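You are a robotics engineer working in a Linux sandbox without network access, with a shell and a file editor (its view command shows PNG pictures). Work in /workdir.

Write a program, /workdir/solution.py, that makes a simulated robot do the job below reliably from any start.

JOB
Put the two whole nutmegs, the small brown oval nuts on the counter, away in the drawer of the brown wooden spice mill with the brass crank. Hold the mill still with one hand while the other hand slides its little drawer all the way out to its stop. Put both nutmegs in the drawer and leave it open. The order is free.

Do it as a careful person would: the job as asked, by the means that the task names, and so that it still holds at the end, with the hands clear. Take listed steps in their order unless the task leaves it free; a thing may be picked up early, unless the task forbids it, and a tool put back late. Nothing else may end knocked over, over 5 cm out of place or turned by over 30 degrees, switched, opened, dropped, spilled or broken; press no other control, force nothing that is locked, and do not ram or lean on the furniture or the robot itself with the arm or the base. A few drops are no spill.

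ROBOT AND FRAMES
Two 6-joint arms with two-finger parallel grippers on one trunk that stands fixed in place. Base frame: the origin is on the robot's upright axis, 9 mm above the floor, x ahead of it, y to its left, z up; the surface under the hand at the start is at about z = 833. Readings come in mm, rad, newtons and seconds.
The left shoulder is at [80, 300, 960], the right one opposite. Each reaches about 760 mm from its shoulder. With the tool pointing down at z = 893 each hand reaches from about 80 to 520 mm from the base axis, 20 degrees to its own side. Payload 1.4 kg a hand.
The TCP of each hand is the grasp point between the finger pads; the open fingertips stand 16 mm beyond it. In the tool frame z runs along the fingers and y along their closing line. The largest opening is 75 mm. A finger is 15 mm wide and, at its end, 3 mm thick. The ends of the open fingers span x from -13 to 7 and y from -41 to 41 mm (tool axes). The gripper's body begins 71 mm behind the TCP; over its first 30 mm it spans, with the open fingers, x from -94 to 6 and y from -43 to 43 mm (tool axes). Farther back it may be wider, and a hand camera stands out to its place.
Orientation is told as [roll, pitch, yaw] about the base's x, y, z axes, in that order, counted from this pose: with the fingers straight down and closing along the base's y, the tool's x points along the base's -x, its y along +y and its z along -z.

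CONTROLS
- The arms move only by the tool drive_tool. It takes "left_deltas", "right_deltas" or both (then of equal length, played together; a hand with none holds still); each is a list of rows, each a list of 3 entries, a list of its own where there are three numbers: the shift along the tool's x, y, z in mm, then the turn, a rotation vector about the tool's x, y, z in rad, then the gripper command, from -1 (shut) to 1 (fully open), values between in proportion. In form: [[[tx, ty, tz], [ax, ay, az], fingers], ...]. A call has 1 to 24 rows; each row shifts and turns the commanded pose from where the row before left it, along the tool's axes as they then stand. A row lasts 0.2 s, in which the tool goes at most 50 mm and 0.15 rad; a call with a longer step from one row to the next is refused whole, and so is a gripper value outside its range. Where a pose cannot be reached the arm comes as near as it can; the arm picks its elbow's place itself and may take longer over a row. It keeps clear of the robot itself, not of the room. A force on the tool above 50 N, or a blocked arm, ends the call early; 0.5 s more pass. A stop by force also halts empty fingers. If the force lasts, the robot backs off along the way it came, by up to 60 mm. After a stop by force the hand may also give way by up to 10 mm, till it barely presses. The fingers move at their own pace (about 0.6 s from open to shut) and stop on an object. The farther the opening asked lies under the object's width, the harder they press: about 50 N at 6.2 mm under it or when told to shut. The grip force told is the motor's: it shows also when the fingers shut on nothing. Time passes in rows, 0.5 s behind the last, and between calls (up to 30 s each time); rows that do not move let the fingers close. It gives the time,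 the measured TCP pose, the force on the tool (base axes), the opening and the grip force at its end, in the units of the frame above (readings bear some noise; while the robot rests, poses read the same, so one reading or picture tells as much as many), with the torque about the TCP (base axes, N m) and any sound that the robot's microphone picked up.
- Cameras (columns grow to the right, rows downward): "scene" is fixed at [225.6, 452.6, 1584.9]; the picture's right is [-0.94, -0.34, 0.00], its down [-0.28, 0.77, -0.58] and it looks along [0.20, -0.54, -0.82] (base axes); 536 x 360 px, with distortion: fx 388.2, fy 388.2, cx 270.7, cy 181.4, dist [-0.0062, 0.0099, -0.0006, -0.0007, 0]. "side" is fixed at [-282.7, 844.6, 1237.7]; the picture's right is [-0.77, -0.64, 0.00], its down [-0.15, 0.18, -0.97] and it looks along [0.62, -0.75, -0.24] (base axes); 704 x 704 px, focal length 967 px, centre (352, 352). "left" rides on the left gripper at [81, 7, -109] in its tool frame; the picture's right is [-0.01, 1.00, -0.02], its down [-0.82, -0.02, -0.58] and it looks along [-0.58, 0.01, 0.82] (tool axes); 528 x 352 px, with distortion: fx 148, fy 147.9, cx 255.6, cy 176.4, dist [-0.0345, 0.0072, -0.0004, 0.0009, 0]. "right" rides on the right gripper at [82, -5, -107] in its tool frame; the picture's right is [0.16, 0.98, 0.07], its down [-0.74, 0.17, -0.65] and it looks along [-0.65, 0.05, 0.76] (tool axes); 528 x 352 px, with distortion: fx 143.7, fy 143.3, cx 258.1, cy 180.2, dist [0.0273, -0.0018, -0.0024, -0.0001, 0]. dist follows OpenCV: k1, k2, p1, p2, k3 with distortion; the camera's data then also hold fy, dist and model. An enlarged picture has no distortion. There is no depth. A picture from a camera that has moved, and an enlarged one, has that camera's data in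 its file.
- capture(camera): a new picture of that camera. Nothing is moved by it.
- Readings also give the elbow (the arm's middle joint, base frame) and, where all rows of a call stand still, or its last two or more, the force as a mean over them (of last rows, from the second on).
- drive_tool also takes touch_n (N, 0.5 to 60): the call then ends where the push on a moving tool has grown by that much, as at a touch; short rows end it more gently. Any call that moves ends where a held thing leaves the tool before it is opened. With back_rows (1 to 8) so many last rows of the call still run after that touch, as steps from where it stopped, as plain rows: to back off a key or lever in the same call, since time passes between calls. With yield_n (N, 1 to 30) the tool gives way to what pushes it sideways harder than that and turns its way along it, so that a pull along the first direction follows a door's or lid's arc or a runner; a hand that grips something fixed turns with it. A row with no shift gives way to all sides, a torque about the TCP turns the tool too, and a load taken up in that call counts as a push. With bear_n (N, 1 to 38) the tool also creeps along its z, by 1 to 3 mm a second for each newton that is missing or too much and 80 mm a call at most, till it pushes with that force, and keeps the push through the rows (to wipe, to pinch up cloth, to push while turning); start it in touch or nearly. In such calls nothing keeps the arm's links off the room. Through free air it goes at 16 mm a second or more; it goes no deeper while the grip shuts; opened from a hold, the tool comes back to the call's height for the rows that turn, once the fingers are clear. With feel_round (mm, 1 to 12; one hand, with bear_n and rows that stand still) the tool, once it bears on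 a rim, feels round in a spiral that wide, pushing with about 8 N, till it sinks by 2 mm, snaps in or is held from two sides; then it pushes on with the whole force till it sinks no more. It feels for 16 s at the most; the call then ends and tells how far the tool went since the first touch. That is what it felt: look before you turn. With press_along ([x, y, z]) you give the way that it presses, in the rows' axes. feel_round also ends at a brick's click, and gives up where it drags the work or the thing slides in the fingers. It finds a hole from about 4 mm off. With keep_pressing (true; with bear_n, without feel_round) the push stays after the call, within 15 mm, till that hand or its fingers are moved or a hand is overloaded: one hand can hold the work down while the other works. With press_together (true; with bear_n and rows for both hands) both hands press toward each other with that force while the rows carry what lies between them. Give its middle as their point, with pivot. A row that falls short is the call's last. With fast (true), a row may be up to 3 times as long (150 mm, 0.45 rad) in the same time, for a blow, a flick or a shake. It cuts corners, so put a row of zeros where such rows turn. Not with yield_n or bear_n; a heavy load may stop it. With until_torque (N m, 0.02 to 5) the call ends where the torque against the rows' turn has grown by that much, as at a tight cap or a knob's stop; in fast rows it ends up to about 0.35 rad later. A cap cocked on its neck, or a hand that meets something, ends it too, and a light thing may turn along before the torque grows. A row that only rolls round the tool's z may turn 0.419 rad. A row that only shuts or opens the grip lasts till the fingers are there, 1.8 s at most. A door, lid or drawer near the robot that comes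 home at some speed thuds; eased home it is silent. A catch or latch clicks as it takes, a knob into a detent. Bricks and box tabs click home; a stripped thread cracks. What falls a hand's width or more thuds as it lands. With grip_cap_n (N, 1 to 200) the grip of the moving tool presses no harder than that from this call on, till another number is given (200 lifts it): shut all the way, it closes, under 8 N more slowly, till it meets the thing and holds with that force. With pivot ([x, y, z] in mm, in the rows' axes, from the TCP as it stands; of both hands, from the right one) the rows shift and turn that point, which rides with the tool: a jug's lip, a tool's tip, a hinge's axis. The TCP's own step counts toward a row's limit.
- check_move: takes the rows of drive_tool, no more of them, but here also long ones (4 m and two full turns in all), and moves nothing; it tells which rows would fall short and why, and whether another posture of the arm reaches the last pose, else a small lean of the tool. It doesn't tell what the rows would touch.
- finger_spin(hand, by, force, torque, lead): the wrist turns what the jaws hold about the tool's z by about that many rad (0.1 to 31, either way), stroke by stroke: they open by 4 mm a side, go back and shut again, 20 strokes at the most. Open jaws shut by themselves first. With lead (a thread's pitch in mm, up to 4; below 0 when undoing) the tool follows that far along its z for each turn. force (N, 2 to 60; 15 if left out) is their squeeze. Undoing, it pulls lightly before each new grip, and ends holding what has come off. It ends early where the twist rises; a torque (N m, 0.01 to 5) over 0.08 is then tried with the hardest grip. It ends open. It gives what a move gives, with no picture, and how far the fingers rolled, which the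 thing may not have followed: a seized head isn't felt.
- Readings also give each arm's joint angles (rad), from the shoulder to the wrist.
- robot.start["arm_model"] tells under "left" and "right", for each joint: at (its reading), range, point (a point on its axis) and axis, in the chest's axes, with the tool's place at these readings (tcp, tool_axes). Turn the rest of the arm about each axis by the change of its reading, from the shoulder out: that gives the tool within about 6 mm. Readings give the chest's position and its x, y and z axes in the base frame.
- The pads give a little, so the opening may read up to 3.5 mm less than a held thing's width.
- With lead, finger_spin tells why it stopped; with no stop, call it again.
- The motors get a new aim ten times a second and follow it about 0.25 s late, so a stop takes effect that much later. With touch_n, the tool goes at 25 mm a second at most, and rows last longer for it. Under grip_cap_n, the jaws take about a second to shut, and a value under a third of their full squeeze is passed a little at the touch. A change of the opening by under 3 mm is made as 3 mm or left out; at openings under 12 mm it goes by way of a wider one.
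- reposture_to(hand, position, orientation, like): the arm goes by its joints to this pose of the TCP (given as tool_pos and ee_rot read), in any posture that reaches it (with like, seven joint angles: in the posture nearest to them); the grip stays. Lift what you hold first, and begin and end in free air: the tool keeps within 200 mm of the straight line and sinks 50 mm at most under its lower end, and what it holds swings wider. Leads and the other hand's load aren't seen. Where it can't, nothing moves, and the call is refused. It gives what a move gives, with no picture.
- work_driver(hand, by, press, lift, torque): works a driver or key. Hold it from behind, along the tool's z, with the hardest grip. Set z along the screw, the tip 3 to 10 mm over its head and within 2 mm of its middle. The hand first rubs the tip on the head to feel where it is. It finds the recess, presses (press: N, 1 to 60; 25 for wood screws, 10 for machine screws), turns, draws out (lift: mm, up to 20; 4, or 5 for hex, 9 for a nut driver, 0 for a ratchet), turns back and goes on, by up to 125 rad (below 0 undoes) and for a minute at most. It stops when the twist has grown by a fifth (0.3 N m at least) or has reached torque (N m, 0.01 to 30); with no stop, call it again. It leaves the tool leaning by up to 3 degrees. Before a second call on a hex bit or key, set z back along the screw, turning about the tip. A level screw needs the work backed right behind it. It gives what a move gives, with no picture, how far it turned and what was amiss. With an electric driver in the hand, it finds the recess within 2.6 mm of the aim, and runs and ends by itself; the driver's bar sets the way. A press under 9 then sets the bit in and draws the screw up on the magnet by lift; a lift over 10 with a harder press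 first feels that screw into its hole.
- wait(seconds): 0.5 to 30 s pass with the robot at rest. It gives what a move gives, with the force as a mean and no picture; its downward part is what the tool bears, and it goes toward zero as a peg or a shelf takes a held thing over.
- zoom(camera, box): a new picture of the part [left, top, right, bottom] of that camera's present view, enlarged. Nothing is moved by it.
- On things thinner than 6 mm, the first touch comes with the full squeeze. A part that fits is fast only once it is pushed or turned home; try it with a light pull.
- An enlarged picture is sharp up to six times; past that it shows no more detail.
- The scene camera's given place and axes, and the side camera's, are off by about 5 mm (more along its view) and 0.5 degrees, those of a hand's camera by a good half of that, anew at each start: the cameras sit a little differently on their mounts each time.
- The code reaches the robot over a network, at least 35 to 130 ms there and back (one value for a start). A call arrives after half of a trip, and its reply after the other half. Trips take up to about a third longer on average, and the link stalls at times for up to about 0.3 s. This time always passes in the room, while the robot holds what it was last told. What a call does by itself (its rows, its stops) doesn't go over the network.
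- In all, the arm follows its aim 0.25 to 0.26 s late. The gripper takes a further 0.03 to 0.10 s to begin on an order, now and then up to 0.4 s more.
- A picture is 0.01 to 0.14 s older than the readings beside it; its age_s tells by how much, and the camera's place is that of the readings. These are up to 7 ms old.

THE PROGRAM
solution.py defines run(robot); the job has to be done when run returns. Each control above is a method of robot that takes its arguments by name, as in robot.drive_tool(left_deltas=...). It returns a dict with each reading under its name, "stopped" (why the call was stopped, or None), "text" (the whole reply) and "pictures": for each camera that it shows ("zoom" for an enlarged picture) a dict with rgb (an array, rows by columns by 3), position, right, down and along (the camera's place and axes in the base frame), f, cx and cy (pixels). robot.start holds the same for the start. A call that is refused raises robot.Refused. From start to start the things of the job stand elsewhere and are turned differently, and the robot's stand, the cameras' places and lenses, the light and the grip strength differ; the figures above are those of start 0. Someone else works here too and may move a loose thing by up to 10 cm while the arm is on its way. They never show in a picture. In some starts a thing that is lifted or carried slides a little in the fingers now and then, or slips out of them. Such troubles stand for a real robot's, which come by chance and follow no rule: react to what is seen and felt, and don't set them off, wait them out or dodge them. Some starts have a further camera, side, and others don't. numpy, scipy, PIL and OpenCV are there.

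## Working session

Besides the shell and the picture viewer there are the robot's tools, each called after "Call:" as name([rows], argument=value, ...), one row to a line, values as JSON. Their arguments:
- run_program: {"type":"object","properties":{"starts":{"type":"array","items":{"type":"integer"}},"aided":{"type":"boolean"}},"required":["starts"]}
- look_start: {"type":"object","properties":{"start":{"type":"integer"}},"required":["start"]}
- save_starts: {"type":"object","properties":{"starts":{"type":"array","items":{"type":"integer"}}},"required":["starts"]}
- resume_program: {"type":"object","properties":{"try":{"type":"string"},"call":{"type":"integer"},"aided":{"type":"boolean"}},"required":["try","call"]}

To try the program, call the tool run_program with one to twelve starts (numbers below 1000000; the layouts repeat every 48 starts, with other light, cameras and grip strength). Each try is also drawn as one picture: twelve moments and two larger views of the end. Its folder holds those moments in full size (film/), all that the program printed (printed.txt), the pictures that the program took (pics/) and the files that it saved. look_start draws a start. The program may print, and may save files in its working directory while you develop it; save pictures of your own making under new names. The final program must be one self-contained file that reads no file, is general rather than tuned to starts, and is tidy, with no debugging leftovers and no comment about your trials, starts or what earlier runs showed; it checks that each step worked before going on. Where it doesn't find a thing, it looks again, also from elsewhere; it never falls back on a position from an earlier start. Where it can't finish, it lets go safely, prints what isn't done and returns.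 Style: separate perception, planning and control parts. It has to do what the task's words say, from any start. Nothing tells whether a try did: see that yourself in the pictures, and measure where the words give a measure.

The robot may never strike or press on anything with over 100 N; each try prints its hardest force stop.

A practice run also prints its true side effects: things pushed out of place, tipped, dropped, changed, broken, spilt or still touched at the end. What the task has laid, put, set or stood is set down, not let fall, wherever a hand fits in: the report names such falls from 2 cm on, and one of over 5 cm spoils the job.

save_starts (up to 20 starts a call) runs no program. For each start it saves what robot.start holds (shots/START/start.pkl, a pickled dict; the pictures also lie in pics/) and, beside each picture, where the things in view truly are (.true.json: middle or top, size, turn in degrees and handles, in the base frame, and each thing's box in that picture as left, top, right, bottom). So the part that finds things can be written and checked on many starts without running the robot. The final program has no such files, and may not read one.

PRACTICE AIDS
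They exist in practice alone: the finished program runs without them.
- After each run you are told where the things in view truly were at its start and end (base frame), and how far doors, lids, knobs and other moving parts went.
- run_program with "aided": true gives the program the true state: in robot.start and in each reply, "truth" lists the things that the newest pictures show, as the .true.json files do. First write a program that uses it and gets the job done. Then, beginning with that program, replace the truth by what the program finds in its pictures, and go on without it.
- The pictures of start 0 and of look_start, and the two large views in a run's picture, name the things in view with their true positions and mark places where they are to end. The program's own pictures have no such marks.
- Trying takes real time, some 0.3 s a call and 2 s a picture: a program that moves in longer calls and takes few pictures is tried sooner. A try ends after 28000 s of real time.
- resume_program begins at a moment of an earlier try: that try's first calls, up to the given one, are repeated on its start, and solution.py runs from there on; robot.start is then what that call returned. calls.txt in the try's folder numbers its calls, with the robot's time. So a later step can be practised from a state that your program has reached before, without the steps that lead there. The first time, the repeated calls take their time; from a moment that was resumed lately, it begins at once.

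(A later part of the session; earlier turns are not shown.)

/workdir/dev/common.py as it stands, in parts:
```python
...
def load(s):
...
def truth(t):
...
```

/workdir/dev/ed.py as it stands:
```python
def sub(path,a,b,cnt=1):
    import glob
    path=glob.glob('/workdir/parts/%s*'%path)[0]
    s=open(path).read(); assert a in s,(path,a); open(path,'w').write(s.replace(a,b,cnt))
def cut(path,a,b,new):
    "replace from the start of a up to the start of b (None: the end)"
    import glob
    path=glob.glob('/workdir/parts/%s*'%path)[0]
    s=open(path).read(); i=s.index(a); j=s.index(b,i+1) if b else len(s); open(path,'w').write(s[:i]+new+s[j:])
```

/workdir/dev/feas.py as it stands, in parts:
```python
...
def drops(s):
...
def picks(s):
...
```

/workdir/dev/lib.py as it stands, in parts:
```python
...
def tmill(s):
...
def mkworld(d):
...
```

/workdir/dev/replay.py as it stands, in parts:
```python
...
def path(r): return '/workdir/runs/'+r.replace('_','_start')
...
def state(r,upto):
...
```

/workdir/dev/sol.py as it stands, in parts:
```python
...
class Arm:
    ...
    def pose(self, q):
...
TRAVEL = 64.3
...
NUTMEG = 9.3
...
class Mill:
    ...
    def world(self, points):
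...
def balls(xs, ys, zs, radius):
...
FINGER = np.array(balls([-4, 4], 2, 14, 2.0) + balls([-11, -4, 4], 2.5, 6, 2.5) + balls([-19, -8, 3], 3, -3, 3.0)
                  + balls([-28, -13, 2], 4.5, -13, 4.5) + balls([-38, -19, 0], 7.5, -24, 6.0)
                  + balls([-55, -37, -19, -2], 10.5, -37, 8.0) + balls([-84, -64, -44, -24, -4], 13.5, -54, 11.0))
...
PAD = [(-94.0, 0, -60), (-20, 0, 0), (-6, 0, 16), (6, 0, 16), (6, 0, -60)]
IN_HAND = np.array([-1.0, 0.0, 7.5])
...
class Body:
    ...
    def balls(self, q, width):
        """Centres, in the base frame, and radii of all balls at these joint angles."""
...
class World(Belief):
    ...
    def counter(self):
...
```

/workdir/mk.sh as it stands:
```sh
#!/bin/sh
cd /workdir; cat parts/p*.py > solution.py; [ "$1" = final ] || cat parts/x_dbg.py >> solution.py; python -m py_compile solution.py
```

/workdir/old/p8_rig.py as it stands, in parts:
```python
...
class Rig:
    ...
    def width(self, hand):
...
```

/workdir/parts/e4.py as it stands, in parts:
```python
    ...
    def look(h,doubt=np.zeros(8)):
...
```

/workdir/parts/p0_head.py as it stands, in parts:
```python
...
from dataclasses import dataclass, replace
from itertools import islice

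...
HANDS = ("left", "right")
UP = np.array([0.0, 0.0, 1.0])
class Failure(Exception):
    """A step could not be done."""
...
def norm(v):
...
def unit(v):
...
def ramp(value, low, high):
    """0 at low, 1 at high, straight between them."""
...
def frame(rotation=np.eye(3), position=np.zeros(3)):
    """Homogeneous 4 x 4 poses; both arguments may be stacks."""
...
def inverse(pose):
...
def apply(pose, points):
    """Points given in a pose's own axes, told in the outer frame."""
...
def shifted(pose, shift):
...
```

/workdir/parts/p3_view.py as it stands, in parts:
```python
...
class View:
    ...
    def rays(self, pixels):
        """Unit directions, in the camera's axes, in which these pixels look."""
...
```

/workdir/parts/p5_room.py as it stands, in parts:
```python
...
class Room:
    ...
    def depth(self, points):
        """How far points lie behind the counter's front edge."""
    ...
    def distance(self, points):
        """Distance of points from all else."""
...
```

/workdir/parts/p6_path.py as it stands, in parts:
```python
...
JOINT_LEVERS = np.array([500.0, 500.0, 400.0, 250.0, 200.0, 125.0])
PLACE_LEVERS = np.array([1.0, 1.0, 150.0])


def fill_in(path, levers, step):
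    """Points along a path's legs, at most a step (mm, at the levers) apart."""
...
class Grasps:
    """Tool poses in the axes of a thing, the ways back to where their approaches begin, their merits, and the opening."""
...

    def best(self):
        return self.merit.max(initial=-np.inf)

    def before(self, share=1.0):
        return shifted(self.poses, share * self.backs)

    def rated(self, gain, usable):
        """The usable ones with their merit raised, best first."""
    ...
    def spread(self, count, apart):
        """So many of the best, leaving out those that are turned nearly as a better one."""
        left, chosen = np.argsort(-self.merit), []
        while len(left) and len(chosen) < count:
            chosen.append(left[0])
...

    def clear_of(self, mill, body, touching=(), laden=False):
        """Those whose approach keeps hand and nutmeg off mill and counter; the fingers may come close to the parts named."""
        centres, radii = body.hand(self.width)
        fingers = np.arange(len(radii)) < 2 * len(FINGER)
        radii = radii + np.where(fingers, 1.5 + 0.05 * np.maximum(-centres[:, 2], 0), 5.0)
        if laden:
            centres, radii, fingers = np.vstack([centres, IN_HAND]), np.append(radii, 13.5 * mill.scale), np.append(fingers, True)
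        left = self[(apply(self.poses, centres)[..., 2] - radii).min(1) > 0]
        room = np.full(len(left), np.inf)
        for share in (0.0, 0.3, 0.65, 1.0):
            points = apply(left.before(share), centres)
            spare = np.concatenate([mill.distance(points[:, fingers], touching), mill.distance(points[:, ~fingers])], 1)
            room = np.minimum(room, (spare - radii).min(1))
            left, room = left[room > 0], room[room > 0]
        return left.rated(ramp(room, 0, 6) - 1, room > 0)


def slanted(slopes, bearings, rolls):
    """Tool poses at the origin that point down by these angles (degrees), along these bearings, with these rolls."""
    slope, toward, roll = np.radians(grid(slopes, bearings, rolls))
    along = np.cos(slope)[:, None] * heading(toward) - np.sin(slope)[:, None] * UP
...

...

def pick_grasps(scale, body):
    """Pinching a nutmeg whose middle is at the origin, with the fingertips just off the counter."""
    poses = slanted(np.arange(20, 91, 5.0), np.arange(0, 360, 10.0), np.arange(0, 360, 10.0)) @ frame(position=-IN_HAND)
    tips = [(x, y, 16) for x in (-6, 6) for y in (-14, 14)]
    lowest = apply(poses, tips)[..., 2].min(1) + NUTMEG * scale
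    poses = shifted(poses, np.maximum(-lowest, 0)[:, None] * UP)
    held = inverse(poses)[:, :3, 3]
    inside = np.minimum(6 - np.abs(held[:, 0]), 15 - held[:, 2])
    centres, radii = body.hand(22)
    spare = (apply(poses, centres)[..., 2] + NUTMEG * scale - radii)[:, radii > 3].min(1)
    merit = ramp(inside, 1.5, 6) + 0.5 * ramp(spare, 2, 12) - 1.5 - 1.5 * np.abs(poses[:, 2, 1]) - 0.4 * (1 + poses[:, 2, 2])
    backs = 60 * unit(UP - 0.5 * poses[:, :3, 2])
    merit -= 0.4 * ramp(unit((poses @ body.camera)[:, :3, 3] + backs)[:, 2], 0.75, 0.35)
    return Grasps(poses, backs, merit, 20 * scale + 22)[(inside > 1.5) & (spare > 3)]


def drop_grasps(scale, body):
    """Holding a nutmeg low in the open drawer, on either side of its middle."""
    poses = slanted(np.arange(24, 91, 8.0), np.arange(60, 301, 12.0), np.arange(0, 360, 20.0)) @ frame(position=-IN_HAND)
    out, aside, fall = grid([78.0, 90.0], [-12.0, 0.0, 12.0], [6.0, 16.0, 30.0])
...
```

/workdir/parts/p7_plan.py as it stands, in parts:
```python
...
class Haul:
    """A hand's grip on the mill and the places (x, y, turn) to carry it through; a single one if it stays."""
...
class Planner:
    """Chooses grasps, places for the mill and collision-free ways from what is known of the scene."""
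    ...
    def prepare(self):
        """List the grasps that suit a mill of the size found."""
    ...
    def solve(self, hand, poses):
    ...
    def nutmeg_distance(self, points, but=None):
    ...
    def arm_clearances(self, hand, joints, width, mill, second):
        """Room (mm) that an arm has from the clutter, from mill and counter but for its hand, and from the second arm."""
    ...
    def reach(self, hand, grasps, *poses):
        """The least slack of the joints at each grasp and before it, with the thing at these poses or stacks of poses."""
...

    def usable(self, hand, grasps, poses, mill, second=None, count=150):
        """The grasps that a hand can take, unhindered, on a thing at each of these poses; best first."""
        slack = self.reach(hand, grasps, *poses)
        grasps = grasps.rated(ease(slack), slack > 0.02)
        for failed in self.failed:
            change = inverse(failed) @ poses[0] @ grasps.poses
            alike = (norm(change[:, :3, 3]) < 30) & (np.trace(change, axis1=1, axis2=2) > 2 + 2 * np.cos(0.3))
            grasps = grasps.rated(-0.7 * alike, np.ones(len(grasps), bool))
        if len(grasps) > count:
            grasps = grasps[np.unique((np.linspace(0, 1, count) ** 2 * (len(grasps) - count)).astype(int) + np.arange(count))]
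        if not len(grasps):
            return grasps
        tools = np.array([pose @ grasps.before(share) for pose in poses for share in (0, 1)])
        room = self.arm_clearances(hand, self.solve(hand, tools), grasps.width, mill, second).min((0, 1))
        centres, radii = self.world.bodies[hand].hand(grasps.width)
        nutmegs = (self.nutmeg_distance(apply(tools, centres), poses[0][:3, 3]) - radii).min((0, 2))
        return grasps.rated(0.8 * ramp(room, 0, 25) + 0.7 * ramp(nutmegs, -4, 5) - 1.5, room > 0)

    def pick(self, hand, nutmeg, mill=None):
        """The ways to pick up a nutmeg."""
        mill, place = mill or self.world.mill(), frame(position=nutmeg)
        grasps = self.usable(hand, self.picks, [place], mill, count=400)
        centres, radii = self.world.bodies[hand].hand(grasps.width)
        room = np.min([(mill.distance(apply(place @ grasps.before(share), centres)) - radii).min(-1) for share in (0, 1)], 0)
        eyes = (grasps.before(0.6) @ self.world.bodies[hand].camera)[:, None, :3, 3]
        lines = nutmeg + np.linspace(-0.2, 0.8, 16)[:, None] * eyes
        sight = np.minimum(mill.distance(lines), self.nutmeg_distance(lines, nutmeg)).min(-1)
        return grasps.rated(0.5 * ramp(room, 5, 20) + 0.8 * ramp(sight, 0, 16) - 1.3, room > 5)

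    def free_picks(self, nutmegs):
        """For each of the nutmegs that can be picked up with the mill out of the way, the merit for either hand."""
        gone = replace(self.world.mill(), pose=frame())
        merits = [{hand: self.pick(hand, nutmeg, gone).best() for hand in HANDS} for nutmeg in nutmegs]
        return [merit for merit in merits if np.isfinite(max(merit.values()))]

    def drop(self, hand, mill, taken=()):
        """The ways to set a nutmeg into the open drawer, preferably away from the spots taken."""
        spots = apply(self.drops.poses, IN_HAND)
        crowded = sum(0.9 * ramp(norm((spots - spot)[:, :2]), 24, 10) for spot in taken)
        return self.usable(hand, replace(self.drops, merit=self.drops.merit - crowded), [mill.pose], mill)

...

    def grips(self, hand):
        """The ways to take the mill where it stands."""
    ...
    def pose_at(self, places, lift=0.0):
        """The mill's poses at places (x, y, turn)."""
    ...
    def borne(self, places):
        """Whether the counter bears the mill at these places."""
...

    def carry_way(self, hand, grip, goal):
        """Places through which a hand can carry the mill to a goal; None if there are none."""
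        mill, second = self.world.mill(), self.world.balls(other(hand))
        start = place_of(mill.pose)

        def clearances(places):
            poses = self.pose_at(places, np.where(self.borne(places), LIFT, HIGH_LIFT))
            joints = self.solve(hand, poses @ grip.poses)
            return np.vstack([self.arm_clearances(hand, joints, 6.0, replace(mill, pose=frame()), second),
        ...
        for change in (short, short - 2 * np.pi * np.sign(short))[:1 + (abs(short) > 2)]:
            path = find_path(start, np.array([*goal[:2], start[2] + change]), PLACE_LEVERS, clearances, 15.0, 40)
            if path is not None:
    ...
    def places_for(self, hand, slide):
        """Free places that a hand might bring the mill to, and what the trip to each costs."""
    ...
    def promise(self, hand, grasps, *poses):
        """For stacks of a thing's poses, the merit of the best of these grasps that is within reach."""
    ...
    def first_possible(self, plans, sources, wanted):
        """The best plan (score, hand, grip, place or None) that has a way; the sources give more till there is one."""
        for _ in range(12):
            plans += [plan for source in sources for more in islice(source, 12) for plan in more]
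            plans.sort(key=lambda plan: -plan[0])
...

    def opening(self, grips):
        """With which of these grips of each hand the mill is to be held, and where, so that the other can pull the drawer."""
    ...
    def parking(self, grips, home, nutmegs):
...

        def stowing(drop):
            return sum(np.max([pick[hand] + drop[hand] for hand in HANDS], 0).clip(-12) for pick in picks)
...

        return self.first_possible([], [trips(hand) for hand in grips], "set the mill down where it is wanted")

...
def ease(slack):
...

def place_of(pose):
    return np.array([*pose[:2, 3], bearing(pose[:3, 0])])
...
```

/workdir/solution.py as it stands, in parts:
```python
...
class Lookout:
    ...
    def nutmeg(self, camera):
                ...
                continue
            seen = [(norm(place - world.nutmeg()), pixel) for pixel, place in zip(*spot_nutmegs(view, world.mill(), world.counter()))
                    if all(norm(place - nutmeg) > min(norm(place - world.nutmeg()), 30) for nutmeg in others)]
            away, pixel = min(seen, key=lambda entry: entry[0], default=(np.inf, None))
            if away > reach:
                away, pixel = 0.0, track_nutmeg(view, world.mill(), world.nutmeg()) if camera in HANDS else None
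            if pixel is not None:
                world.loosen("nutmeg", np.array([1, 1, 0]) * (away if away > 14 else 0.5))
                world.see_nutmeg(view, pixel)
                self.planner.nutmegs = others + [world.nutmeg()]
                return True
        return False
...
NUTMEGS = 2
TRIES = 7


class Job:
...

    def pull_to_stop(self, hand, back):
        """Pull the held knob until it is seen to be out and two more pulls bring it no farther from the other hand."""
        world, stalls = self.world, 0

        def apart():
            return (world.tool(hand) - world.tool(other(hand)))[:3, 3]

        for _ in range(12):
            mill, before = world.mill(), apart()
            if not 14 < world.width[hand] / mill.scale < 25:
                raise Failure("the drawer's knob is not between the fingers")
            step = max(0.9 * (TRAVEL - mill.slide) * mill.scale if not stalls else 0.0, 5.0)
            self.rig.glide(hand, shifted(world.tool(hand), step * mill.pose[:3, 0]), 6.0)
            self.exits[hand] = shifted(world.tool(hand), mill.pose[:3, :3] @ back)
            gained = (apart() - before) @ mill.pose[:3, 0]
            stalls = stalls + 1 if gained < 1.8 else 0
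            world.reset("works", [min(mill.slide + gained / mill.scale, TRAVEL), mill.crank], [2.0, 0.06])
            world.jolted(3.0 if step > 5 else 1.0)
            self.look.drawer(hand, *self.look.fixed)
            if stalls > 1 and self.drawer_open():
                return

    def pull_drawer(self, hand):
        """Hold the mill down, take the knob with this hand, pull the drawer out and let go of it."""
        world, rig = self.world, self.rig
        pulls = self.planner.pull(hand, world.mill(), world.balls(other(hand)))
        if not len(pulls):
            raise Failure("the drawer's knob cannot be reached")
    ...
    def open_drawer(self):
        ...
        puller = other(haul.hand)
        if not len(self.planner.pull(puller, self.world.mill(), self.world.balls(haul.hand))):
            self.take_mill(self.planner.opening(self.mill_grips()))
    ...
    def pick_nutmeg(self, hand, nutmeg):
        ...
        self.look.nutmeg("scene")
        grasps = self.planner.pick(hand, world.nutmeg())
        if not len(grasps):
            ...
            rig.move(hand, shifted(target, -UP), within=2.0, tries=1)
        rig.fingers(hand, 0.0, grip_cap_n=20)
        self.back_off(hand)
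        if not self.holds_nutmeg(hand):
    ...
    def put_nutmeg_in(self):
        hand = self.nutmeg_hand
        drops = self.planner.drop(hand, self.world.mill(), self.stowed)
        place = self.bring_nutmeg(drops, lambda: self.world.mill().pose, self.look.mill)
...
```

```bash
cd /workdir && python dev/ev.py 014_129 | head -40; grep -n "errand\|PRINT\|pick_nutmeg\|nutmeg ->" runs/014_start129/out.txt | head -30
```

```text
014_129 L33: survey5 take29 LIFT40 down63 LIFT72 down87 pull96(drawer 74) LIFT133 down149 rel158 pick163 set180(fall 12) pick193 BACK194 survey200 pick212 BACK213 survey219 pick231 BACK232 survey238 pick250 BACK251 survey257 pick269 BACK270 survey276 pick288 BACK289 survey295 pick307 BACK308 survey314 take326 LIFT335 down355 rel366 | #193 Setback: the nutmeg cannot be reached. #212 Setback: the nutmeg cannot be reached. #231 Setback: the nutmeg cannot be reached. #250 Setback: the nutmeg cannot be reached. #269 Setback: the nutmeg cannot be reached. #288 Setback: the nutmeg cannot be reached. #307 Setback: the nutmeg cannot be reached. #370 Not done: only 1 of the nutmegs went in. #370 Not done: the result was not checked. #370 END t 448.1 cpu 87
229:#162 errand -> (array([594.2, 219. , 992.7]), 'left', None) 
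230:#162 pick_nutmeg ['left']
231: #163 nutmeg -> True [ 1.9 -4.9  0.8] 
235:  #165 nutmeg -> True [ 0.9 -5.1  0.8] 
238:  #167 nutmeg -> True [ 0.6 -5.2  0.8] 
244:  #172 nutmeg -> True [ 0.4 -5.5  0.9] 
250: #177 nutmeg -> True [ 0.5 -5.3  0.8] 
254:#179 pick_nutmeg -> w 22.4 
277:#192 errand -> (array([678.3,  60. , 992.7]), 'right', None) 
278:#192 pick_nutmeg ['right']
279: #193 nutmeg -> True [ 0.6 -3.7  1.3] 
280:#193 PRINT Setback: the nutmeg cannot be reached.
300:#211 errand -> (array([675.9,  59.8, 993.4]), 'right', None) 
301:#211 pick_nutmeg ['right']
302: #212 nutmeg -> True [ 0.9 -3.7  1.4] 
303:#212 PRINT Setback: the nutmeg cannot be reached.
323:#230 errand -> (array([675.4,  59.6, 994. ]), 'right', None) 
324:#230 pick_nutmeg ['right']
325: #231 nutmeg -> True [ 0.5 -4.   2. ] 
326:#231 PRINT Setback: the nutmeg cannot be reached.
346:#249 errand -> (array([675.8,  59.3, 993.7]), 'right', None) 
347:#249 pick_nutmeg ['right']
348: #250 nutmeg -> True [ 0.8 -4.2  1.7] 
349:#250 PRINT Setback: the nutmeg cannot be reached.
369:#268 errand -> (array([675.6,  59.6, 993.6]), 'right', None) 
370:#268 pick_nutmeg ['right']
371: #269 nutmeg -> True [ 0.4 -4.1  1.6] 
372:#269 PRINT Setback: the nutmeg cannot be reached.
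392:#287 errand -> (array([675.5,  59.4, 993.6]), 'right', None) 
393:#287 pick_nutmeg ['right']
```

```bash
cd /workdir/dev && cat > t_pk.py <<'EOF'
from replay import *
r,n=sys.argv[1].split(':')
job=state(r,int(n))
from lib import *
P,w=job.planner,job.world
a=w.bodies['left'].arm; print(a.low,a.high,a.lengths,a.base,a.centre,a.offset)
print('mill',place_of(w.mill().pose),w.mill().scale,w.counter(),'inward',P.room.inward,'nuts',P.nutmegs)
for nut in P.nutmegs:
  for h in HANDS:
    place=frame(position=nut); sl=P.reach(h,P.picks,place); g=P.picks[sl>.02]
    print(h,'dist',norm((nut-w.bodies[h].arm.base)[:2]),'reachable',len(g),'depth',P.room.depth(nut))
    if len(g):
        tools=np.array([place@g.before(s) for s in (0,1)])
        c=P.arm_clearances(h,P.solve(h,tools),g.width,w.mill(),None).min(1)
        print('   ok by constraint',(c>0).sum(1),'all',(c>0).all(0).sum(),'best',c[:,c.min(0).argmax()],'pick',len(P.pick(h,nut)),P.pick(h,nut).best(),'free',P.free_picks([nut]))
EOF
python t_pk.py 014_129:192; ls ../runs/014_start129/ | head; ls ../runs/014_start129/film | head -20
```

```text
[-3.02 -1.54  0.   -1.3  -1.54 -2.06] [2.58 2.06 2.81 1.78 1.54 2.06] [263.98 252.23  74.  ] [ 59.7 300.  960. ] [ -43.98    0.04 -166.32] 20.041932509931975
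mill [515.91  95.8    2.59] 1.1469892603368892 982.7289155186394 inward [0.99 0.1  0.  ] nuts [array([678.26,  59.98, 992.65])]
left dist 663.4921565358568 reachable 256 depth 272.28708028536204
   ok by constraint [256   0 256] all 0 best [79.11 -1.3   9.21] pick 0 -inf free [{'left': np.float64(-2.0145846392464257), 'right': np.float64(-2.4777417103780532)}]
right dist 715.677842615393 reachable 65 depth 272.28708028536204
   ok by constraint [65 17 60] all 17 best [72.86 45.32 54.06] pick 1 -3.939216296194632 free [{'left': np.float64(-2.0145846392464257), 'right': np.float64(-2.4777417103780532)}]
calls.txt
film
film.png
log.pkl
out.txt
pics
printed.txt
solution.py
00_0s.png
01_13s.png
02_41s.png
03_79s.png
04_102s.png
05_135s.png
06_177s.png
07_225s.png
08_280s.png
09_315s.png
10_376s.png
11_448s.png
```

```bash
cd /workdir/dev && cat > t_far2.py <<'EOF'
from lib import *
for s in range(48):
    d,t=load(s); w=mkworld(d); m=tmill(s); N=truth(t)['nuts']; P=Planner(w)
    g=pick_grasps(m.scale,w.bodies['left']); line=''
    for n in N:
        best=[]
        for h in HANDS:
            sl=P.reach(h,g,frame(position=n)); mer=np.where(sl>.02,g.merit+ease(sl),-9); k=mer.argmax()
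            best.append((mer[k],'%s d%.0f m%.1f n%d sl%.0f yz%.1f'%(h[0],norm((n-w.bodies[h].arm.base)[:2]),mer[k],(sl>.02).sum(),np.degrees(np.arcsin(-g.poses[k,2,2])),abs(g.poses[k,2,1]))))
        if max(best)[0]<-.5: line+=' | '+max(best)[1]+(' / '+min(best)[1] if max(best)[0]<-5 else '')
    if line: print(s,'z%.0f'%m.pose[2,3],line)
EOF
python t_far2.py
```

```text
3 z973  | l d587 m-1.1 n788 sl45 yz0.0
4 z854  | l d634 m-0.6 n936 sl45 yz0.0
5 z944  | l d574 m-0.6 n1068 sl45 yz0.0 | l d551 m-0.6 n1335 sl50 yz0.0
6 z970  | l d517 m-0.5 n1500 sl50 yz0.1 | l d504 m-0.5 n1657 sl50 yz0.1
8 z878  | l d648 m-1.1 n673 sl45 yz0.0
9 z945  | r d601 m-0.9 n843 sl45 yz0.0
11 z975  | r d562 m-0.7 n1017 sl45 yz0.0
13 z979  | l d565 m-0.8 n966 sl40 yz0.1 | l d595 m-1.0 n705 sl40 yz0.1
16 z952  | l d657 m-1.9 n367 sl35 yz0.8
18 z977  | l d538 m-0.6 n1259 sl45 yz0.0
19 z964  | l d697 m-2.2 n144 sl25 yz0.9
20 z970  | l d592 m-1.0 n774 sl40 yz0.1
21 z871  | r d667 m-1.4 n536 sl40 yz0.0
23 z938  | l d578 m-0.6 n1122 sl45 yz0.0
24 z956  | l d596 m-1.0 n820 sl45 yz0.0
28 z973  | l d536 m-0.6 n1278 sl45 yz0.0 | l d522 m-0.5 n1418 sl50 yz0.1
29 z888  | l d666 m-1.5 n513 sl40 yz0.0
31 z875  | l d640 m-0.9 n782 sl45 yz0.0
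33 z982  | l d657 m-1.9 n263 sl35 yz0.8 | l d535 m-0.6 n1212 sl45 yz0.0
36 z863  | l d645 m-0.9 n735 sl45 yz0.0
37 z969  | r d531 m-0.5 n1401 sl50 yz0.0
38 z947  | r d560 m-0.6 n1247 sl45 yz0.0 | r d560 m-0.6 n1237 sl45 yz0.0
39 z983  | r d922 m-9.0 n0 sl20 yz0.8 / l d759 m-9.0 n0 sl20 yz0.8 | l d638 m-1.9 n355 sl35 yz0.8
45 z965  | l d657 m-1.9 n330 sl35 yz0.8 | l d660 m-1.9 n309 sl35 yz0.8
47 z949  | r d546 m-0.5 n1389 sl50 yz0.0
```

```bash
cd /workdir && python dev/ev.py 014_133; grep -n "pull_drawer" runs/014_start133/out.txt; cat dev/v.sh; cat dev/t_q.py
```

```text
014_133 L37: survey5 take24 LIFT33 LIFT70 down87 pull95(drawer 64, mill@109 3mm +0°) BACK125 BACK136 BACK142 BACK148 BACK154 BACK160 BACK166 BACK172 BACK178 BACK184 BACK190 BACK196 BACK202 BACK208 BACK214 BACK220 | #124 Setback: the left arm stopped (stopped in row 5 (left hand): the arm was blocked (hand on something outside); the commanded pose is now the measured one). #135 Setback: the left arm was stopped on its way. #141 Setback: the left arm was stopped on its way. #147 Setback: the left arm was stopped on its way. #153 Setback: the left arm was stopped on its way. #159 Setback: the left arm was stopped on its way. #165 Setback: the left arm was stopped on its way. #171 Setback: the left arm was stopped on its way. #177 Setback: the left arm was stopped on its way. #177 Setback: no way was found to set the mill down where it is wanted. #183 Setback: the left arm was stopped on its way. #189 Setback: the left arm was stopped on its way. #195 Setback: the left arm was stopped on its way. #201 Setback: the left arm was stopped on its way. #207 Setback: the left arm was stopped on its way. #213 Setback: the left arm was stopped on its way. #219 Setback: the left arm was stopped on its way. #225 Setback: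 the left arm was stopped on its way. #225 Not done: the drawer is not out to its stop. #225 Not done: the mill is still in a hand. #225 Not done: only 0 of the nutmegs went in. #225 Not done: the mill is not back in its place. #225 Not done: the result was not checked. #225 END t 273.3 cpu 56
134: #94 pull_drawer ['left']
#!/bin/sh
# v.sh RUN_START from to [all]
f=/workdir/runs/$(echo $1 | sed 's/_/_start/')/out.txt
awk -v a=${2:-0} -v b=${3:-99999} '{n=$1; sub(/#/,"",n); if (n+0>=a && n+0<=b || $1 !~ /^#/) print}' $f | { if [ -z "$4" ]; then grep -v "way_to\| \. "; else grep -v way_to; fi; } | sed 's/see_mill -> //; s/z0 tilt0 //; s/ (foot [0-9]* tilt 0)//; s/ s[01]\.[0-9]*//; s/  */ /g; s/\[ /[/g; s/ \]/]/g; s/slide -\?0\.[0-9] //; s/yaw-\?0 //; s/\. / /g;s/\.\]/]/g' | sed 's# crank -\?0/360##; s# drawer 0/[0-9]*##; s#ERR ##; s#move -> ##; s# deg##; s# ok##' | cut -c1-190
import sys; sys.path.insert(0,'/workdir/dev')
from replay import *
r,a,b=sys.argv[1],int(sys.argv[2]),int(sys.argv[3])
def patch(S):
    f=S.Rig.play
    def g(s,h,c,**k):
        try: return f(s,h,c,**k)
        finally:
            n=len(S.SPY.log)-1
            if a<=n<=b:
                with np.printoptions(precision=3): print(n,h[0],'q',s.world.angles[h],'lead',c[-1]-s.world.angles[h],'slack %.2f'%s.arms[h].slack(s.world.angles[h]))
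    S.Rig.play=g
S,job=replay(r,b,patch=patch)
```

```bash
cd /workdir && dev/v.sh 014_133 105 141 all | cut -c1-170; python dev/t_q.py 014_133 106 136 | cut -c1-140
```

```text
 #105  l n14 t167 [466.9 -252.2 1010.6] F [3.7 5.4 0.3] w 21.8 51 
 #106 left 43/0.74 slide 8.8 [2.8 -4.1 -1] 
 #106 see_drawer -> True 8.8 
 #107  l n12 t170 [432.2 -287.6 1011.1] F [-3.5 21.6 -0.8] w 21.8 51 
 #108 left 60/0.58 48/0.46 slide 49.2 [6 -4.2 -1] drawer 50/74 
 #108 see_drawer -> True 49.2 
 #109  l n22 t176 [423.9 -295.3 1007.9] F [5.4 3.5 9.8] w 21.8 51 
 #110 left NO 21/0.20 14/0.12 
 #110 see_drawer -> False 58.8 
 #111 scene 141/0.72 140/0.71 slide 54.3 [0.3 -1.8 -1.9] drawer 59/74 
 #111 see_drawer -> True 54.3 
 #112  l n16 t181 [418.6 -298.9 1002.8] F [4.3 7.6 16.3] w 21.8 52 
 #113 left NO 17/0.16 17/0.16 
 #113 see_drawer -> False 58.2 
 #114 scene 149/0.75 slide 53.7 @525,-196,-45 [1.1 -0.1 -3] yaw1 (foot 969 tilt 1) drawer 63/74 
 #114 see_drawer -> False 53.7 
 #115 side 141/0.62 121/0.53 slide 53.6 [1 -0.1 -3.3] (foot 969 tilt 1) drawer 63/74 
 #115 see_drawer -> False 53.6 
 #116  l n12 t185 [416.2 -299.9 998.1] F [7.7 4.9 20.8] w 21.8 51 
 #117 left NO 27/0.25 31/0.27 
 #117 see_drawer -> False 54.8 
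 #118 scene 146/0.71 144/0.70 slide 52.7 @524,-197,-45 [1.7 0.4 -3.3] yaw1 (foot 969 tilt 2) drawer 64/74 
 #118 see_drawer -> False 52.7 
 #119 side 152/0.65 128/0.55 slide 52.7 [1.7 0.5 -3.5] (foot 969 tilt 2) drawer 64/74 
 #119 see_drawer -> False 52.7 
 #120  l n5 t189 [415.3 -300.1 997.7] F [7.3 5.2 22.1] w 21.8 52 
 #121 left NO 22/0.20 35/0.29 
 #121 see_drawer -> False 53.1 
 #122 scene 139/0.67 141/0.68 slide 52.3 [1.6 0.2 -3.6] (foot 969 tilt 2) drawer 64/74 
 #122 see_drawer -> False 52.3 
 #123 side 146/0.62 129/0.55 slide 52.3 [1.6 0.2 -3.7] (foot 969 tilt 2) drawer 64/74 
 #123 see_drawer -> False 52.3 
 #124 ! l n9 t192 [419.3 -296.7 996.9] F [-0.5 3.5 1.7] w 21.8 51 left hand out of reach, approached as far as the arm can: row 4 (row 4: the arm would meet the robot's b
#124 PRINT Setback: the left arm stopped (stopped in row 5 (left hand): the arm was blocked (hand on something outside); the commanded pose is now the measured one).
#124 recover 
 #126 ! l n10 t196 [421.6 -297.1 1008.6] F [6.6 -11 6] w 21.8 51 stops so far: 1
 #127 ! l n3 t198 [421 -296.6 1007.7] F [0.4 1.5 5.1] w 31.4 0 stops so far: 1
 #128 ! l n9 t200 [375.5 -290.9 1002.5] F [1.3 3.2 3.3] w 31.4 0 stops so far: 1
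 #129 ! l n1 t201 [374.2 -292.4 1002.2] F [-0.3 8.4 2.3] w 31.4 0 stops so far: 1
 #129 7.1 mm 1.7 
 #130 scene 148/0.66 154/0.68 slide 52.7 @523,-196,-44 [2.2 -0.7 -2.7] yaw-1 (foot 969 tilt 1) drawer 64/74 
 #131 side 158/0.61 141/0.54 slide 53.0 [1.8 -0.9 -2.7] yaw-1 drawer 64/74 
 #132 left 77/0.61 101/0.77 slide 52.9 [-6.4 -7.6 -2.6] yaw3 drawer 64/74 
 #133 right 202/0.85 slide 54.3 [-2.1 -3.5 -2.4] yaw1 drawer 64/74 
 #134 ! l n24 t211 [178.7 5.8 926.9] F [4.1 -5.6 1.2] w 31.8 0 stops so far: 1
 #135 ! l n11 t214 [235.3 268.8 1059.2] F [0.5 -0.7 -1.3] w 31.8 0 stops so far: 1
#135 PRINT Setback: the left arm was stopped on its way.
#135 recover 
 #137 scene 151/0.66 156/0.68 slide 54.5 @523,-195,-44 [-0.8 -4.8 -1.3] drawer 64/74 
 #138 side 162/0.61 158/0.59 slide 54.7 [-0.5 -4.9 -1.3] drawer 64/74 
 #139 left 256/0.89 slide 55.1 [0.9 -6 -1.8] drawer 64/74 
 #140 right 226/0.94 slide 55.4 [0.9 -5.8 -1.7] drawer 64/74 
 #141 ! l n1 t218 [233.9 271.5 1061.6] F [0 1.5 -1.8] w 31.8 0 stops so far: 1
#141 PRINT Setback: the left arm was stopped on its way.
#141 recover 
107 l q [-1.202  1.183  0.311  0.426 -0.652  1.407] lead [-0.063  0.03  -0.041 -0.005  0.111 -0.006] slack 0.02
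109 l q [-1.227  1.27   0.183  0.437 -0.713  1.427] lead [-0.062  0.099  0.017  0.161  0.137 -0.035] slack -0.03
112 l q [-1.241  1.321  0.121  0.432 -0.749  1.45 ] lead [-0.062  0.14   0.079  0.266  0.145 -0.063] slack -0.05
116 l q [-1.247  1.377  0.026  0.473 -0.765  1.439] lead [-0.071  0.146  0.174  0.292  0.133 -0.059] slack -0.09
120 l q [-1.248  1.345  0.096  0.432 -0.766  1.438] lead [-0.077  0.193  0.104  0.351  0.115 -0.06 ] slack -0.06
124 l q [-1.246  1.357  0.108  0.358 -0.804  1.431] lead [-0.086  0.229  0.092  0.478  0.134 -0.056] slack -0.06
Setback: the left arm stopped (stopped in row 5 (left hand): the arm was blocked (hand on something outside); the commanded pose is now the 
126 l q [-1.239  1.283  0.227  0.286 -0.771  1.445] lead [-0.006  0.076 -0.027  0.079 -0.033 -0.015] slack -0.01
127 l q [-1.24   1.298  0.192  0.319 -0.777  1.431] lead [-0.005  0.061  0.008  0.045 -0.027 -0.   ] slack -0.02
128 l q [-1.311  1.139  0.474  0.299 -0.848  1.406] lead [-0.011  0.044 -0.012  0.032 -0.01  -0.004] slack 0.09
129 l q [-1.313  1.14   0.466  0.317 -0.838  1.408] lead [-0.014  0.046 -0.019  0.009  0.004 -0.004] slack 0.09
135 l q [-0.211 -0.32   1.515  1.74  -0.03   0.026] lead [ 0.025 -0.136  0.195 -0.098  0.032 -0.025] slack 0.04
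Setback: the left arm was stopped on its way.
```

```bash
cd /workdir/dev && cat > /tmp/e1.py <<'EOF'
import sys; sys.path.insert(0,'/workdir/dev')
from ed import *
cut('p6','    def best(self):','    def before(','''    def best(self):
        """The highest merit, makeshifts aside."""
        return self.merit[self.merit > MAKESHIFT].max(initial=-np.inf)

''')
sub('p6','''        """So many of the best, leaving out those that are turned nearly as a better one."""
        left, chosen = np.argsort(-self.merit), []
''','''        """So many of the best, leaving out makeshifts and those that are turned nearly as a better one."""
        left, chosen = np.argsort(-self.merit)[:np.sum(self.merit > MAKESHIFT)], []
''')
sub('p6','''PLACE_LEVERS = np.array([1.0, 1.0, 150.0])
''','''PLACE_LEVERS = np.array([1.0, 1.0, 150.0])
# Grasps below this merit eat into the safety margins: no plan counts on them, but they serve if a plan turns out tight.
MAKESHIFT = -15.0
''')
cut('p6','    def clear_of(','\n\ndef slanted','''    def clear_of(self, mill, body, touching=(), laden=False):
        """Those whose approach keeps hand and nutmeg off mill and counter; the fingers may touch the parts named."""
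        centres, radii = body.hand(self.width)
        fingers = 2 * len(FINGER)
        radii = radii + np.where(np.arange(len(radii)) < fingers, 1.5 + 0.05 * np.maximum(-centres[:, 2], 0), 5.0)
        if laden:
            centres, radii = np.vstack([centres, IN_HAND]), np.append(radii, 13.5 * mill.scale)
        room = np.full(len(self), np.inf)
        for some in np.array_split(np.arange(len(self)), len(self) // 2000 + 1):
            room[some[(apply(self.poses[some], centres)[..., 2] - radii).min(1) <= 0]] = 0.0
            for share in (0.0, 0.3, 0.65, 1.0):
                some = some[room[some] > 0]
                points = apply(self[some].before(share), centres)
                spare = np.hstack([mill.distance(points[:, :fingers], touching), mill.distance(points[:, fingers:])])
                room[some] = np.minimum(room[some], (spare - radii).min(1))
        return self.rated(ramp(room, 0, 6) - 1, room > 0)
''')
cut('p6','def pick_grasps','\n\ndef drop_grasps','''def pick_grasps(scale, body):
    """Pinching a nutmeg whose middle is at the origin, as deep between the pads as the counter allows."""
    slopes = np.concatenate([np.arange(27.5, 50, 2.5), np.arange(50, 91, 8.0)])
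    poses = slanted(slopes, np.arange(0, 360, 10.0), np.arange(0, 360, 10.0))
    radius, rise = NUTMEG * scale, np.abs(poses[:, 2, :3])
    inside = (radius - (radius + 3) * rise[:, 1]) / (rise[:, 0] + rise[:, 2])
    corner = np.where(poses[:, 2, :1] < 0, PAD[3], PAD[2])
    held = corner + np.clip(IN_HAND - corner, -inside[:, None], inside[:, None])
    poses = poses @ frame(position=-held)
    centres, radii = body.hand(2 * radius)
    spare = (apply(poses, centres[radii > 3])[..., 2] + radius - radii[radii > 3]).min(1)
    merit = 1.5 * ramp(inside, 1.0, 6) + 0.5 * ramp(spare, 2, 12) - 2.0 - rise[:, 1] - 0.4 * (1 - rise[:, 2])
    backs = 60 * unit(UP - 0.5 * poses[:, :3, 2])
    merit -= 0.4 * ramp(unit((poses @ body.camera)[:, :3, 3] + backs)[:, 2], 0.75, 0.35)
    return Grasps(poses, backs, merit, 20 * scale + 22)[(inside > 1.0) & (spare > 3)]
''')
# planner
cut('p7','    def usable(','    def grips(','''    def usable(self, hand, grasps, poses, mill, second=None, count=150):
        """The grasps, out of so many tried, that a hand can take on a thing at each of these poses; best first."""
        slack = self.reach(hand, grasps, *poses)
        grasps = grasps.rated(ease(slack) + tight(200 * (slack - 0.02)), slack > 0.0)
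        for failed in self.failed:
            change = inverse(failed) @ poses[0] @ grasps.poses
            alike = (norm(change[:, :3, 3]) < 30) & (np.trace(change, axis1=1, axis2=2) > 2 + 2 * np.cos(0.3))
            grasps = grasps.rated(-0.7 * alike, np.ones(len(grasps), bool))
        if len(grasps) > count:
            grasps = grasps[(np.linspace(0, 1, count) ** 2 * (len(grasps) - count)).astype(int) + np.arange(count)]
        if not len(grasps):
            return grasps
        tools = np.array([pose @ grasps.before(share) for pose in poses for share in (0, 1)])
        room = self.arm_clearances(hand, self.solve(hand, tools), grasps.width, mill, second).min((0, 1))
        centres, radii = self.world.bodies[hand].hand(grasps.width)
        nutmegs = (self.nutmeg_distance(apply(tools, centres), poses[0][:3, 3]) - radii).min((0, 2))
        return grasps.rated(0.8 * ramp(room, 0, 25) + tight(room) + 0.7 * ramp(nutmegs, -4, 5) - 1.5, room > -4)

    def pick(self, hand, nutmeg, mill=None, count=400):
        """The ways to pick up a nutmeg."""
        mill, place, body = mill or self.world.mill(), frame(position=nutmeg), self.world.bodies[hand]
        grasps = self.usable(hand, self.picks, [place], mill, count=count)
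        centres, radii = body.hand(grasps.width)
        room = np.min([mill.distance(apply(place @ grasps.before(share), centres)) - radii for share in (0, 1)], (0, 2))
        lines = nutmeg + np.linspace(-0.2, 0.8, 16)[:, None] * (grasps.before(0.6) @ body.camera)[:, None, :3, 3]
        sight = np.minimum(mill.distance(lines), self.nutmeg_distance(lines, nutmeg)).min(-1)
        return grasps.rated(0.5 * ramp(room, 5, 20) + tight(room - 5) + 0.8 * ramp(sight, 0, 16) - 1.3, room > 1)

    def free_picks(self, nutmegs):
        """Those of the nutmegs that can be picked up with the mill out of the way, each with either hand's grasps."""
        gone = replace(self.world.mill(), pose=frame())
        picks = [{hand: self.pick(hand, nutmeg, gone).spread(8, 0.4) for hand in HANDS} for nutmeg in nutmegs]
        return [(nutmeg, grasps) for nutmeg, grasps in zip(nutmegs, picks) if any(map(len, grasps.values()))]

    def unhindered(self, hand, nutmeg, grasps, places):
        """For places of the mill, roughly the merit of the best of these picks that it leaves room for."""
        scale, best = self.world.mill().scale, np.full(len(places), -np.inf)
        centres, radii = self.world.bodies[hand].balls(self.solve(hand, shifted(grasps.poses, nutmeg)), grasps.width)
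        for merit, points in zip(grasps.merit, centres):
            low = points[:, 2] - radii < self.world.counter() + 170 * scale
            room = (cdist(places[:, :2], points[low, :2]) - radii[low]).min(1) - 60 * scale
            best = np.maximum(best, merit - 3 * ramp(room, 30, -10))
        return best

    def drop(self, hand, mill, taken=(), count=150):
        """The ways to set a nutmeg into the open drawer, preferably away from the spots taken."""
        spots = apply(self.drops.poses, IN_HAND)
        crowded = sum(0.9 * ramp(norm((spots - spot)[:, :2]), 24, 10) for spot in taken)
        return self.usable(hand, replace(self.drops, merit=self.drops.merit - crowded), [mill.pose], mill, count=count)

    def pull(self, hand, mill, second, count=60):
        """The ways to take the knob and pull it beyond the drawer's stop."""
        poses = [mill.pose @ frame(position=[out * mill.scale, 0, 0]) for out in (mill.slide, TRAVEL + 8)]
        return self.usable(hand, self.knobs, poses, mill, second, count)

''')
sub('p7','''def place_of(pose):''','''def tight(room):
    """What a grasp loses in merit for lacking some mm of the room wanted."""
    return np.where(room > 0, 0.0, MAKESHIFT + room)


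def place_of(pose):''')
sub('p7','def carry_way(self, hand, grip, goal):','def carry_way(self, hand, grip, goal, rounds):')
sub('p7','''        start = place_of(mill.pose)

        def clearances(places):''','''        start = place_of(mill.pose)
        if goal is None:
            return [start]

        def clearances(places):''')
sub('p7','clearances, 15.0, 40)','clearances, 15.0, rounds)')
cut('p7','        for _ in range(12):\n            plans +=','    def opening','''        def candidates():
            tried = []
            for _ in range(12):
                plans.extend(plan for source in sources for more in islice(source, 12) for plan in more)
                plans.sort(key=lambda plan: -plan[0])
                yield from ((plan, 40) for plan in plans[:16])
                tried += plans[:16]
                del plans[:16]
            yield from ((plan, 400) for plan in tried[:8])

        for (_, hand, grip, place), rounds in candidates():
            way = self.carry_way(hand, grip, place, rounds)
            if way is not None:
                return Haul(hand, grip, way)
        raise Failure(f"no way was found to {wanted}")

''')
cut('p7','        def stowing(drop):','        return self.first_possible([], [trips','''        def stowing(drop, pick):
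            return sum(np.max([drop[hand] + pick(hand, nutmeg, grasps[hand]) for hand in HANDS if len(grasps[hand])], 0)
                       .clip(-12) for nutmeg, grasps in picks)

        def worth_at(place):
            mill = replace(now, pose=self.pose_at(place))
            return stowing({hand: self.drop(hand, mill).best() for hand in HANDS},
                           lambda hand, nutmeg, _: self.pick(hand, nutmeg, mill, 100).best())

        def trips(hand):
            places, cost = near, near_cost
            if picks:
                more, trip = self.places_for(hand, TRAVEL)
                places, cost = np.vstack([places, more[self.borne(more)]]), np.append(cost, trip[self.borne(more)])
            drop = {name: self.promise(name, self.drops.spread(40, 0.3), self.pose_at(places)) for name in HANDS}
            gain = stowing(drop, partial(self.unhindered, places=places)) - cost
            for k, _, lasting in self.hauls(hand, grips[hand], places, gain):
                worth = (worth_at(places[k]) if picks and len(lasting) else 0.0) - cost[k]
                yield [(lasting.merit[n] + worth, hand, lasting[n], places[k]) for n in range(len(lasting))]

''')
sub('p0','from itertools import islice','from functools import partial\nfrom itertools import islice')
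EOF
python /tmp/e1.py && cat > /tmp/t1.py <<'EOF'
import sys; sys.path.insert(0,'/workdir/dev')
from replay import *
job=state('014_129',132)
from lib import *
import resource
P,w=job.planner,job.world
t=time.time(); P.prepare(); print([len(g) for g in (P.rims,P.knobs,P.picks,P.drops)],time.time()-t)
t=time.time(); H=P.parking(job.mill_grips(),job.home,P.nutmegs); print(H.places,job.home,time.time()-t)
m=replace(w.mill(),pose=P.pose_at(H.places[-1]))
for n in P.nutmegs:
    for h in HANDS:
        g=P.pick(h,n,m); print(n,h,g.best(),len(g) and g.poses[0][2,:3],P.drop(h,m).best())
EOF
python /tmp/t1.py; python t_far2.py | grep "m-[1-9]"
```

```text
[466, 439, 11052, 4302] 8.677640914916992
[array([516.22,  94.48,   2.6 ]), array([506.39, -69.49,   1.76])] [518.39 -81.49   1.55] 1.2036027908325195
[594.24 218.99 992.65] left -0.42265888496771564 [-0.71  0.   -0.71] -0.7573072631889647
[594.24 218.99 992.65] right -inf 0 -2.420329914206609
[678.26  59.98 992.65] left -2.72104094795817 [-0.65  0.54 -0.54] -0.7573072631889647
[678.26  59.98 992.65] right -inf 0 -2.420329914206609
16 z952  | l d657 m-2.2 n171 sl38 yz0.4
19 z964  | l d697 m-3.2 n10 sl30 yz0.7
21 z871  | r d667 m-1.4 n398 sl40 yz0.0
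29 z888  | l d666 m-1.4 n359 sl40 yz0.1
33 z982  | l d657 m-2.3 n82 sl33 yz0.5
39 z983  | r d922 m-9.0 n0 sl28 yz0.7 / l d759 m-9.0 n0 sl28 yz0.7 | l d638 m-1.9 n198 sl35 yz0.4
45 z965  | l d657 m-2.3 n120 sl35 yz0.5 | l d660 m-2.4 n100 sl35 yz0.5
```

```bash
cd /workdir && cat > /tmp/e2.py <<'EOF'
import sys; sys.path.insert(0,'/workdir/dev')
from ed import *
cut('p9b','    def pull_to_stop','    def pull_drawer','''    def pull_to_stop(self, hand, back):
        """Pull the held knob until it is seen to be out and two more pulls bring it no farther from the other hand."""
        world, holder, stalls = self.world, other(hand), 0
        hold, posture = world.tool(holder), world.mill().pose[:3, :3].T @ world.tool(hand)[:3, :3]

        def apart():
            return (world.tool(hand) - world.tool(holder))[:3, 3]

        for _ in range(14):
            mill, before = world.mill(), apart()
            axes = mill.pose[:3, :3]
            if not 14 < world.width[hand] / mill.scale < 25:
                raise Failure("the drawer's knob is not between the fingers")
            step = 5.0 if stalls else np.clip(0.9 * (TRAVEL - mill.slide) * mill.scale, 5.0, 28.0)
            self.rig.glide(hand, frame(axes @ posture, world.tool(hand)[:3, 3] + step * axes[:, 0]), 6.0)
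            if world.carrier and gap(world.tool(holder), hold)[0] > 6:
                self.rig.glide(holder, hold, 6.0)
            self.exits[hand] = shifted(world.tool(hand), axes @ back)
            gained = (apart() - before) @ axes[:, 0]
            stalls = stalls + 1 if gained < 1.8 else 0
            world.reset("works", [min(mill.slide + gained / mill.scale, TRAVEL), mill.crank], [2.0, 0.06])
            world.jolted(3.0 if step > 5 else 1.0)
            self.look.drawer(hand, *self.look.fixed)
            if stalls > 1 and self.drawer_open():
                return

''')
sub('p9b','pulls = self.planner.pull(hand, world.mill(), world.balls(other(hand)))','pulls = self.planner.pull(hand, world.mill(), world.balls(other(hand)), THOROUGH)')
sub('p9b','if not len(self.planner.pull(puller, self.world.mill(), self.world.balls(haul.hand))):','if not len(self.planner.pull(puller, self.world.mill(), self.world.balls(haul.hand), THOROUGH)):')
sub('p9b','grasps = self.planner.pick(hand, world.nutmeg())','grasps = self.planner.pick(hand, world.nutmeg(), count=THOROUGH)')
sub('p9b','drops = self.planner.drop(hand, self.world.mill(), self.stowed)','drops = self.planner.drop(hand, self.world.mill(), self.stowed, THOROUGH)')
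sub('p9b','TRIES = 7\n','TRIES = 7\nTHOROUGH = 600\n')
sub('p9b','''        rig.fingers(hand, 0.0, grip_cap_n=20)
''','''        lower_finger_rise = (grasps.width / 2 - NUTMEG * world.mill().scale) * abs(target[2, 1])
        if lower_finger_rise > 1.5:
            rig.glide(hand, shifted(world.tool(hand), -(lower_finger_rise + 2) * UP), 6.0)
        rig.fingers(hand, 0.0, grip_cap_n=20)
''')
cut('p9a','            seen = [(norm(place','                world.see_nutmeg(view, pixel)','''            seen = [(norm(place - world.nutmeg()), pixel)
                    for pixel, place in zip(*spot_nutmegs(view, world.mill(), world.counter()))
                    if all(norm(place - nutmeg) > min(norm(place - world.nutmeg()), 30) for nutmeg in others)]
            away, pixel = min(seen, key=lambda entry: entry[0], default=(np.inf, None))
            if away > reach:
                away, pixel = 0.0, track_nutmeg(view, world.mill(), world.nutmeg()) if camera in HANDS else None
            if pixel is not None:
                moved = away > 14 and norm(np.cross(world.nutmeg() - view.pose[:3, 3], view.rays(pixel))) > 11
                world.loosen("nutmeg", np.array([1, 1, 0]) * (away if moved else 0.5))
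''')
EOF
python /tmp/e2.py; grep -n "def rays" -A8 parts/p3_view.py; cat > parts/e7.py <<'EOF'
def _exp(robot):
    job=Job(robot); job.explore(); w,rig,P=job.world,job.rig,job.planner
    hand='left'
    best=None
    for nut in [np.array([x,y,w.counter()+10]) for x in range(300,700,20) for y in range(-100,700,20)]:
        d=norm((nut-w.bodies[hand].arm.base)[:2])
        if abs(d-540)<20:
            r=min(P.room.depth(nut)-90,P.room.distance(nut[None])[0],w.mill().distance(nut[None])[0],P.nutmeg_distance(nut[None])[0])
            if best is None or r>best[0]: best=(r,nut)
    nut=best[1]; say('spot',best)
    b=np.degrees(bearing(nut-w.bodies[hand].arm.base))
    rig.opening[hand]=30
    for slope,roll in ((60,0),(45,0),(38,0),(33,0),(28,0),(22,0),(22,40),(18,90),(12,90)):
        pose=shifted(slanted([slope],[b],[roll])[0]@frame(position=-IN_HAND),nut)
        if slope==60: rig.travel(hand,P.solve(hand,shifted(pose,70*UP)))
        else: rig.move(hand,shifted(pose,70*UP),tries=1)
        low=None
        for h in np.arange(45,-20,-5.):
            z=w.tool(hand)[2,3]; rig.glide(hand,shifted(pose,h*UP),8.)
            if h<45 and w.tool(hand)[2,3]>z-2.: break
            c,r=w.bodies[hand].hand(30); hs=apply(w.tool(hand),c)[:,2]-r-w.counter()
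            say('S',slope,roll,'h',h,'slope %.1f'%np.degrees(np.arcsin(-w.tool(hand)[2,2])),'tip %.1f palm %.1f cam %.1f'%(hs[:2*len(FINGER)].min(),hs[2*len(FINGER):-1].min(),hs[-1]),'lead',(1000*(rig.command[hand]-w.angles[hand])).round())
        c,r=w.bodies[hand].hand(30); hs=apply(w.tool(hand),c)[:,2]-r-w.counter()
        say('STOP',slope,roll,'slope %.1f'%np.degrees(np.arcsin(-w.tool(hand)[2,2])),'tip %.1f palm %.1f cam %.1f'%(hs[:2*len(FINGER)].min(),hs[2*len(FINGER):-1].min(),hs[-1]),'lead',(1000*(rig.command[hand]-w.angles[hand])).round())
        if slope==60: rig.relax(hand,.6); w.feel_counter(hand)
        if slope in (28,18): job.look.close_up('side',w.tool(hand)[:3,3]+np.vstack([np.eye(3),-np.eye(3)])*190); rig.view(hand)
        rig.relax(hand); rig.move(hand,shifted(w.tool(hand),60*UP),tries=0)
    st=rig.state; say('before',st['t'],st['left_tool_pos'],st['left_ee_rot'])
    R=robot.reposture_to(hand=hand,position=st['left_tool_pos'],orientation=st['left_ee_rot'],like=st['left_joint angles'])
    say('after',R['t'],R['left_tool_pos'],R['left_ee_rot'],R['text'][-300:])
_run=_exp
EOF
./mk.sh; cat parts/e7.py >> solution.py; ls shots/1/pics shots/4/pics shots/5/pics | grep side.png
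```

```text
55:    def rays(self, pixels):
56-        """Unit directions, in the camera's axes, in which these pixels look."""
57-        local = np.concatenate([(pixels - self.middle) / self.focal, np.ones(pixels.shape[:-1] + (1,))], -1)
58-        for _ in range(12):
59-            local[..., :2] += 0.8 * (pixels - self.pixels(local)) / self.focal
60-        return unit(local)
61-
62-    def meet(self, pixels, height):
63-        """Where the rays of these pixels meet a level plane."""
000_side.png
000_side.png
```

```bash
cd /workdir && python - <<'EOF'
import sys; sys.path.insert(0,'/workdir/dev')
from ed import *
sub('p9a','''                moved = away > 14 and norm(np.cross(world.nutmeg() - view.pose[:3, 3], view.rays(pixel))) > 11
                world.loosen("nutmeg", np.array([1, 1, 0]) * (away if moved else 0.5))
''','''                off_sight = norm(np.cross(apply(inverse(view.pose), world.nutmeg()), view.rays(pixel)))
                world.loosen("nutmeg", np.array([1, 1, 0]) * (away if away > 14 and off_sight > 11 else 0.5))
''')
EOF
./mk.sh; cat parts/e7.py >> solution.py; ls shots/0/pics shots/1/pics | grep side.png
```

```text
000_side.png
000_side.png
```

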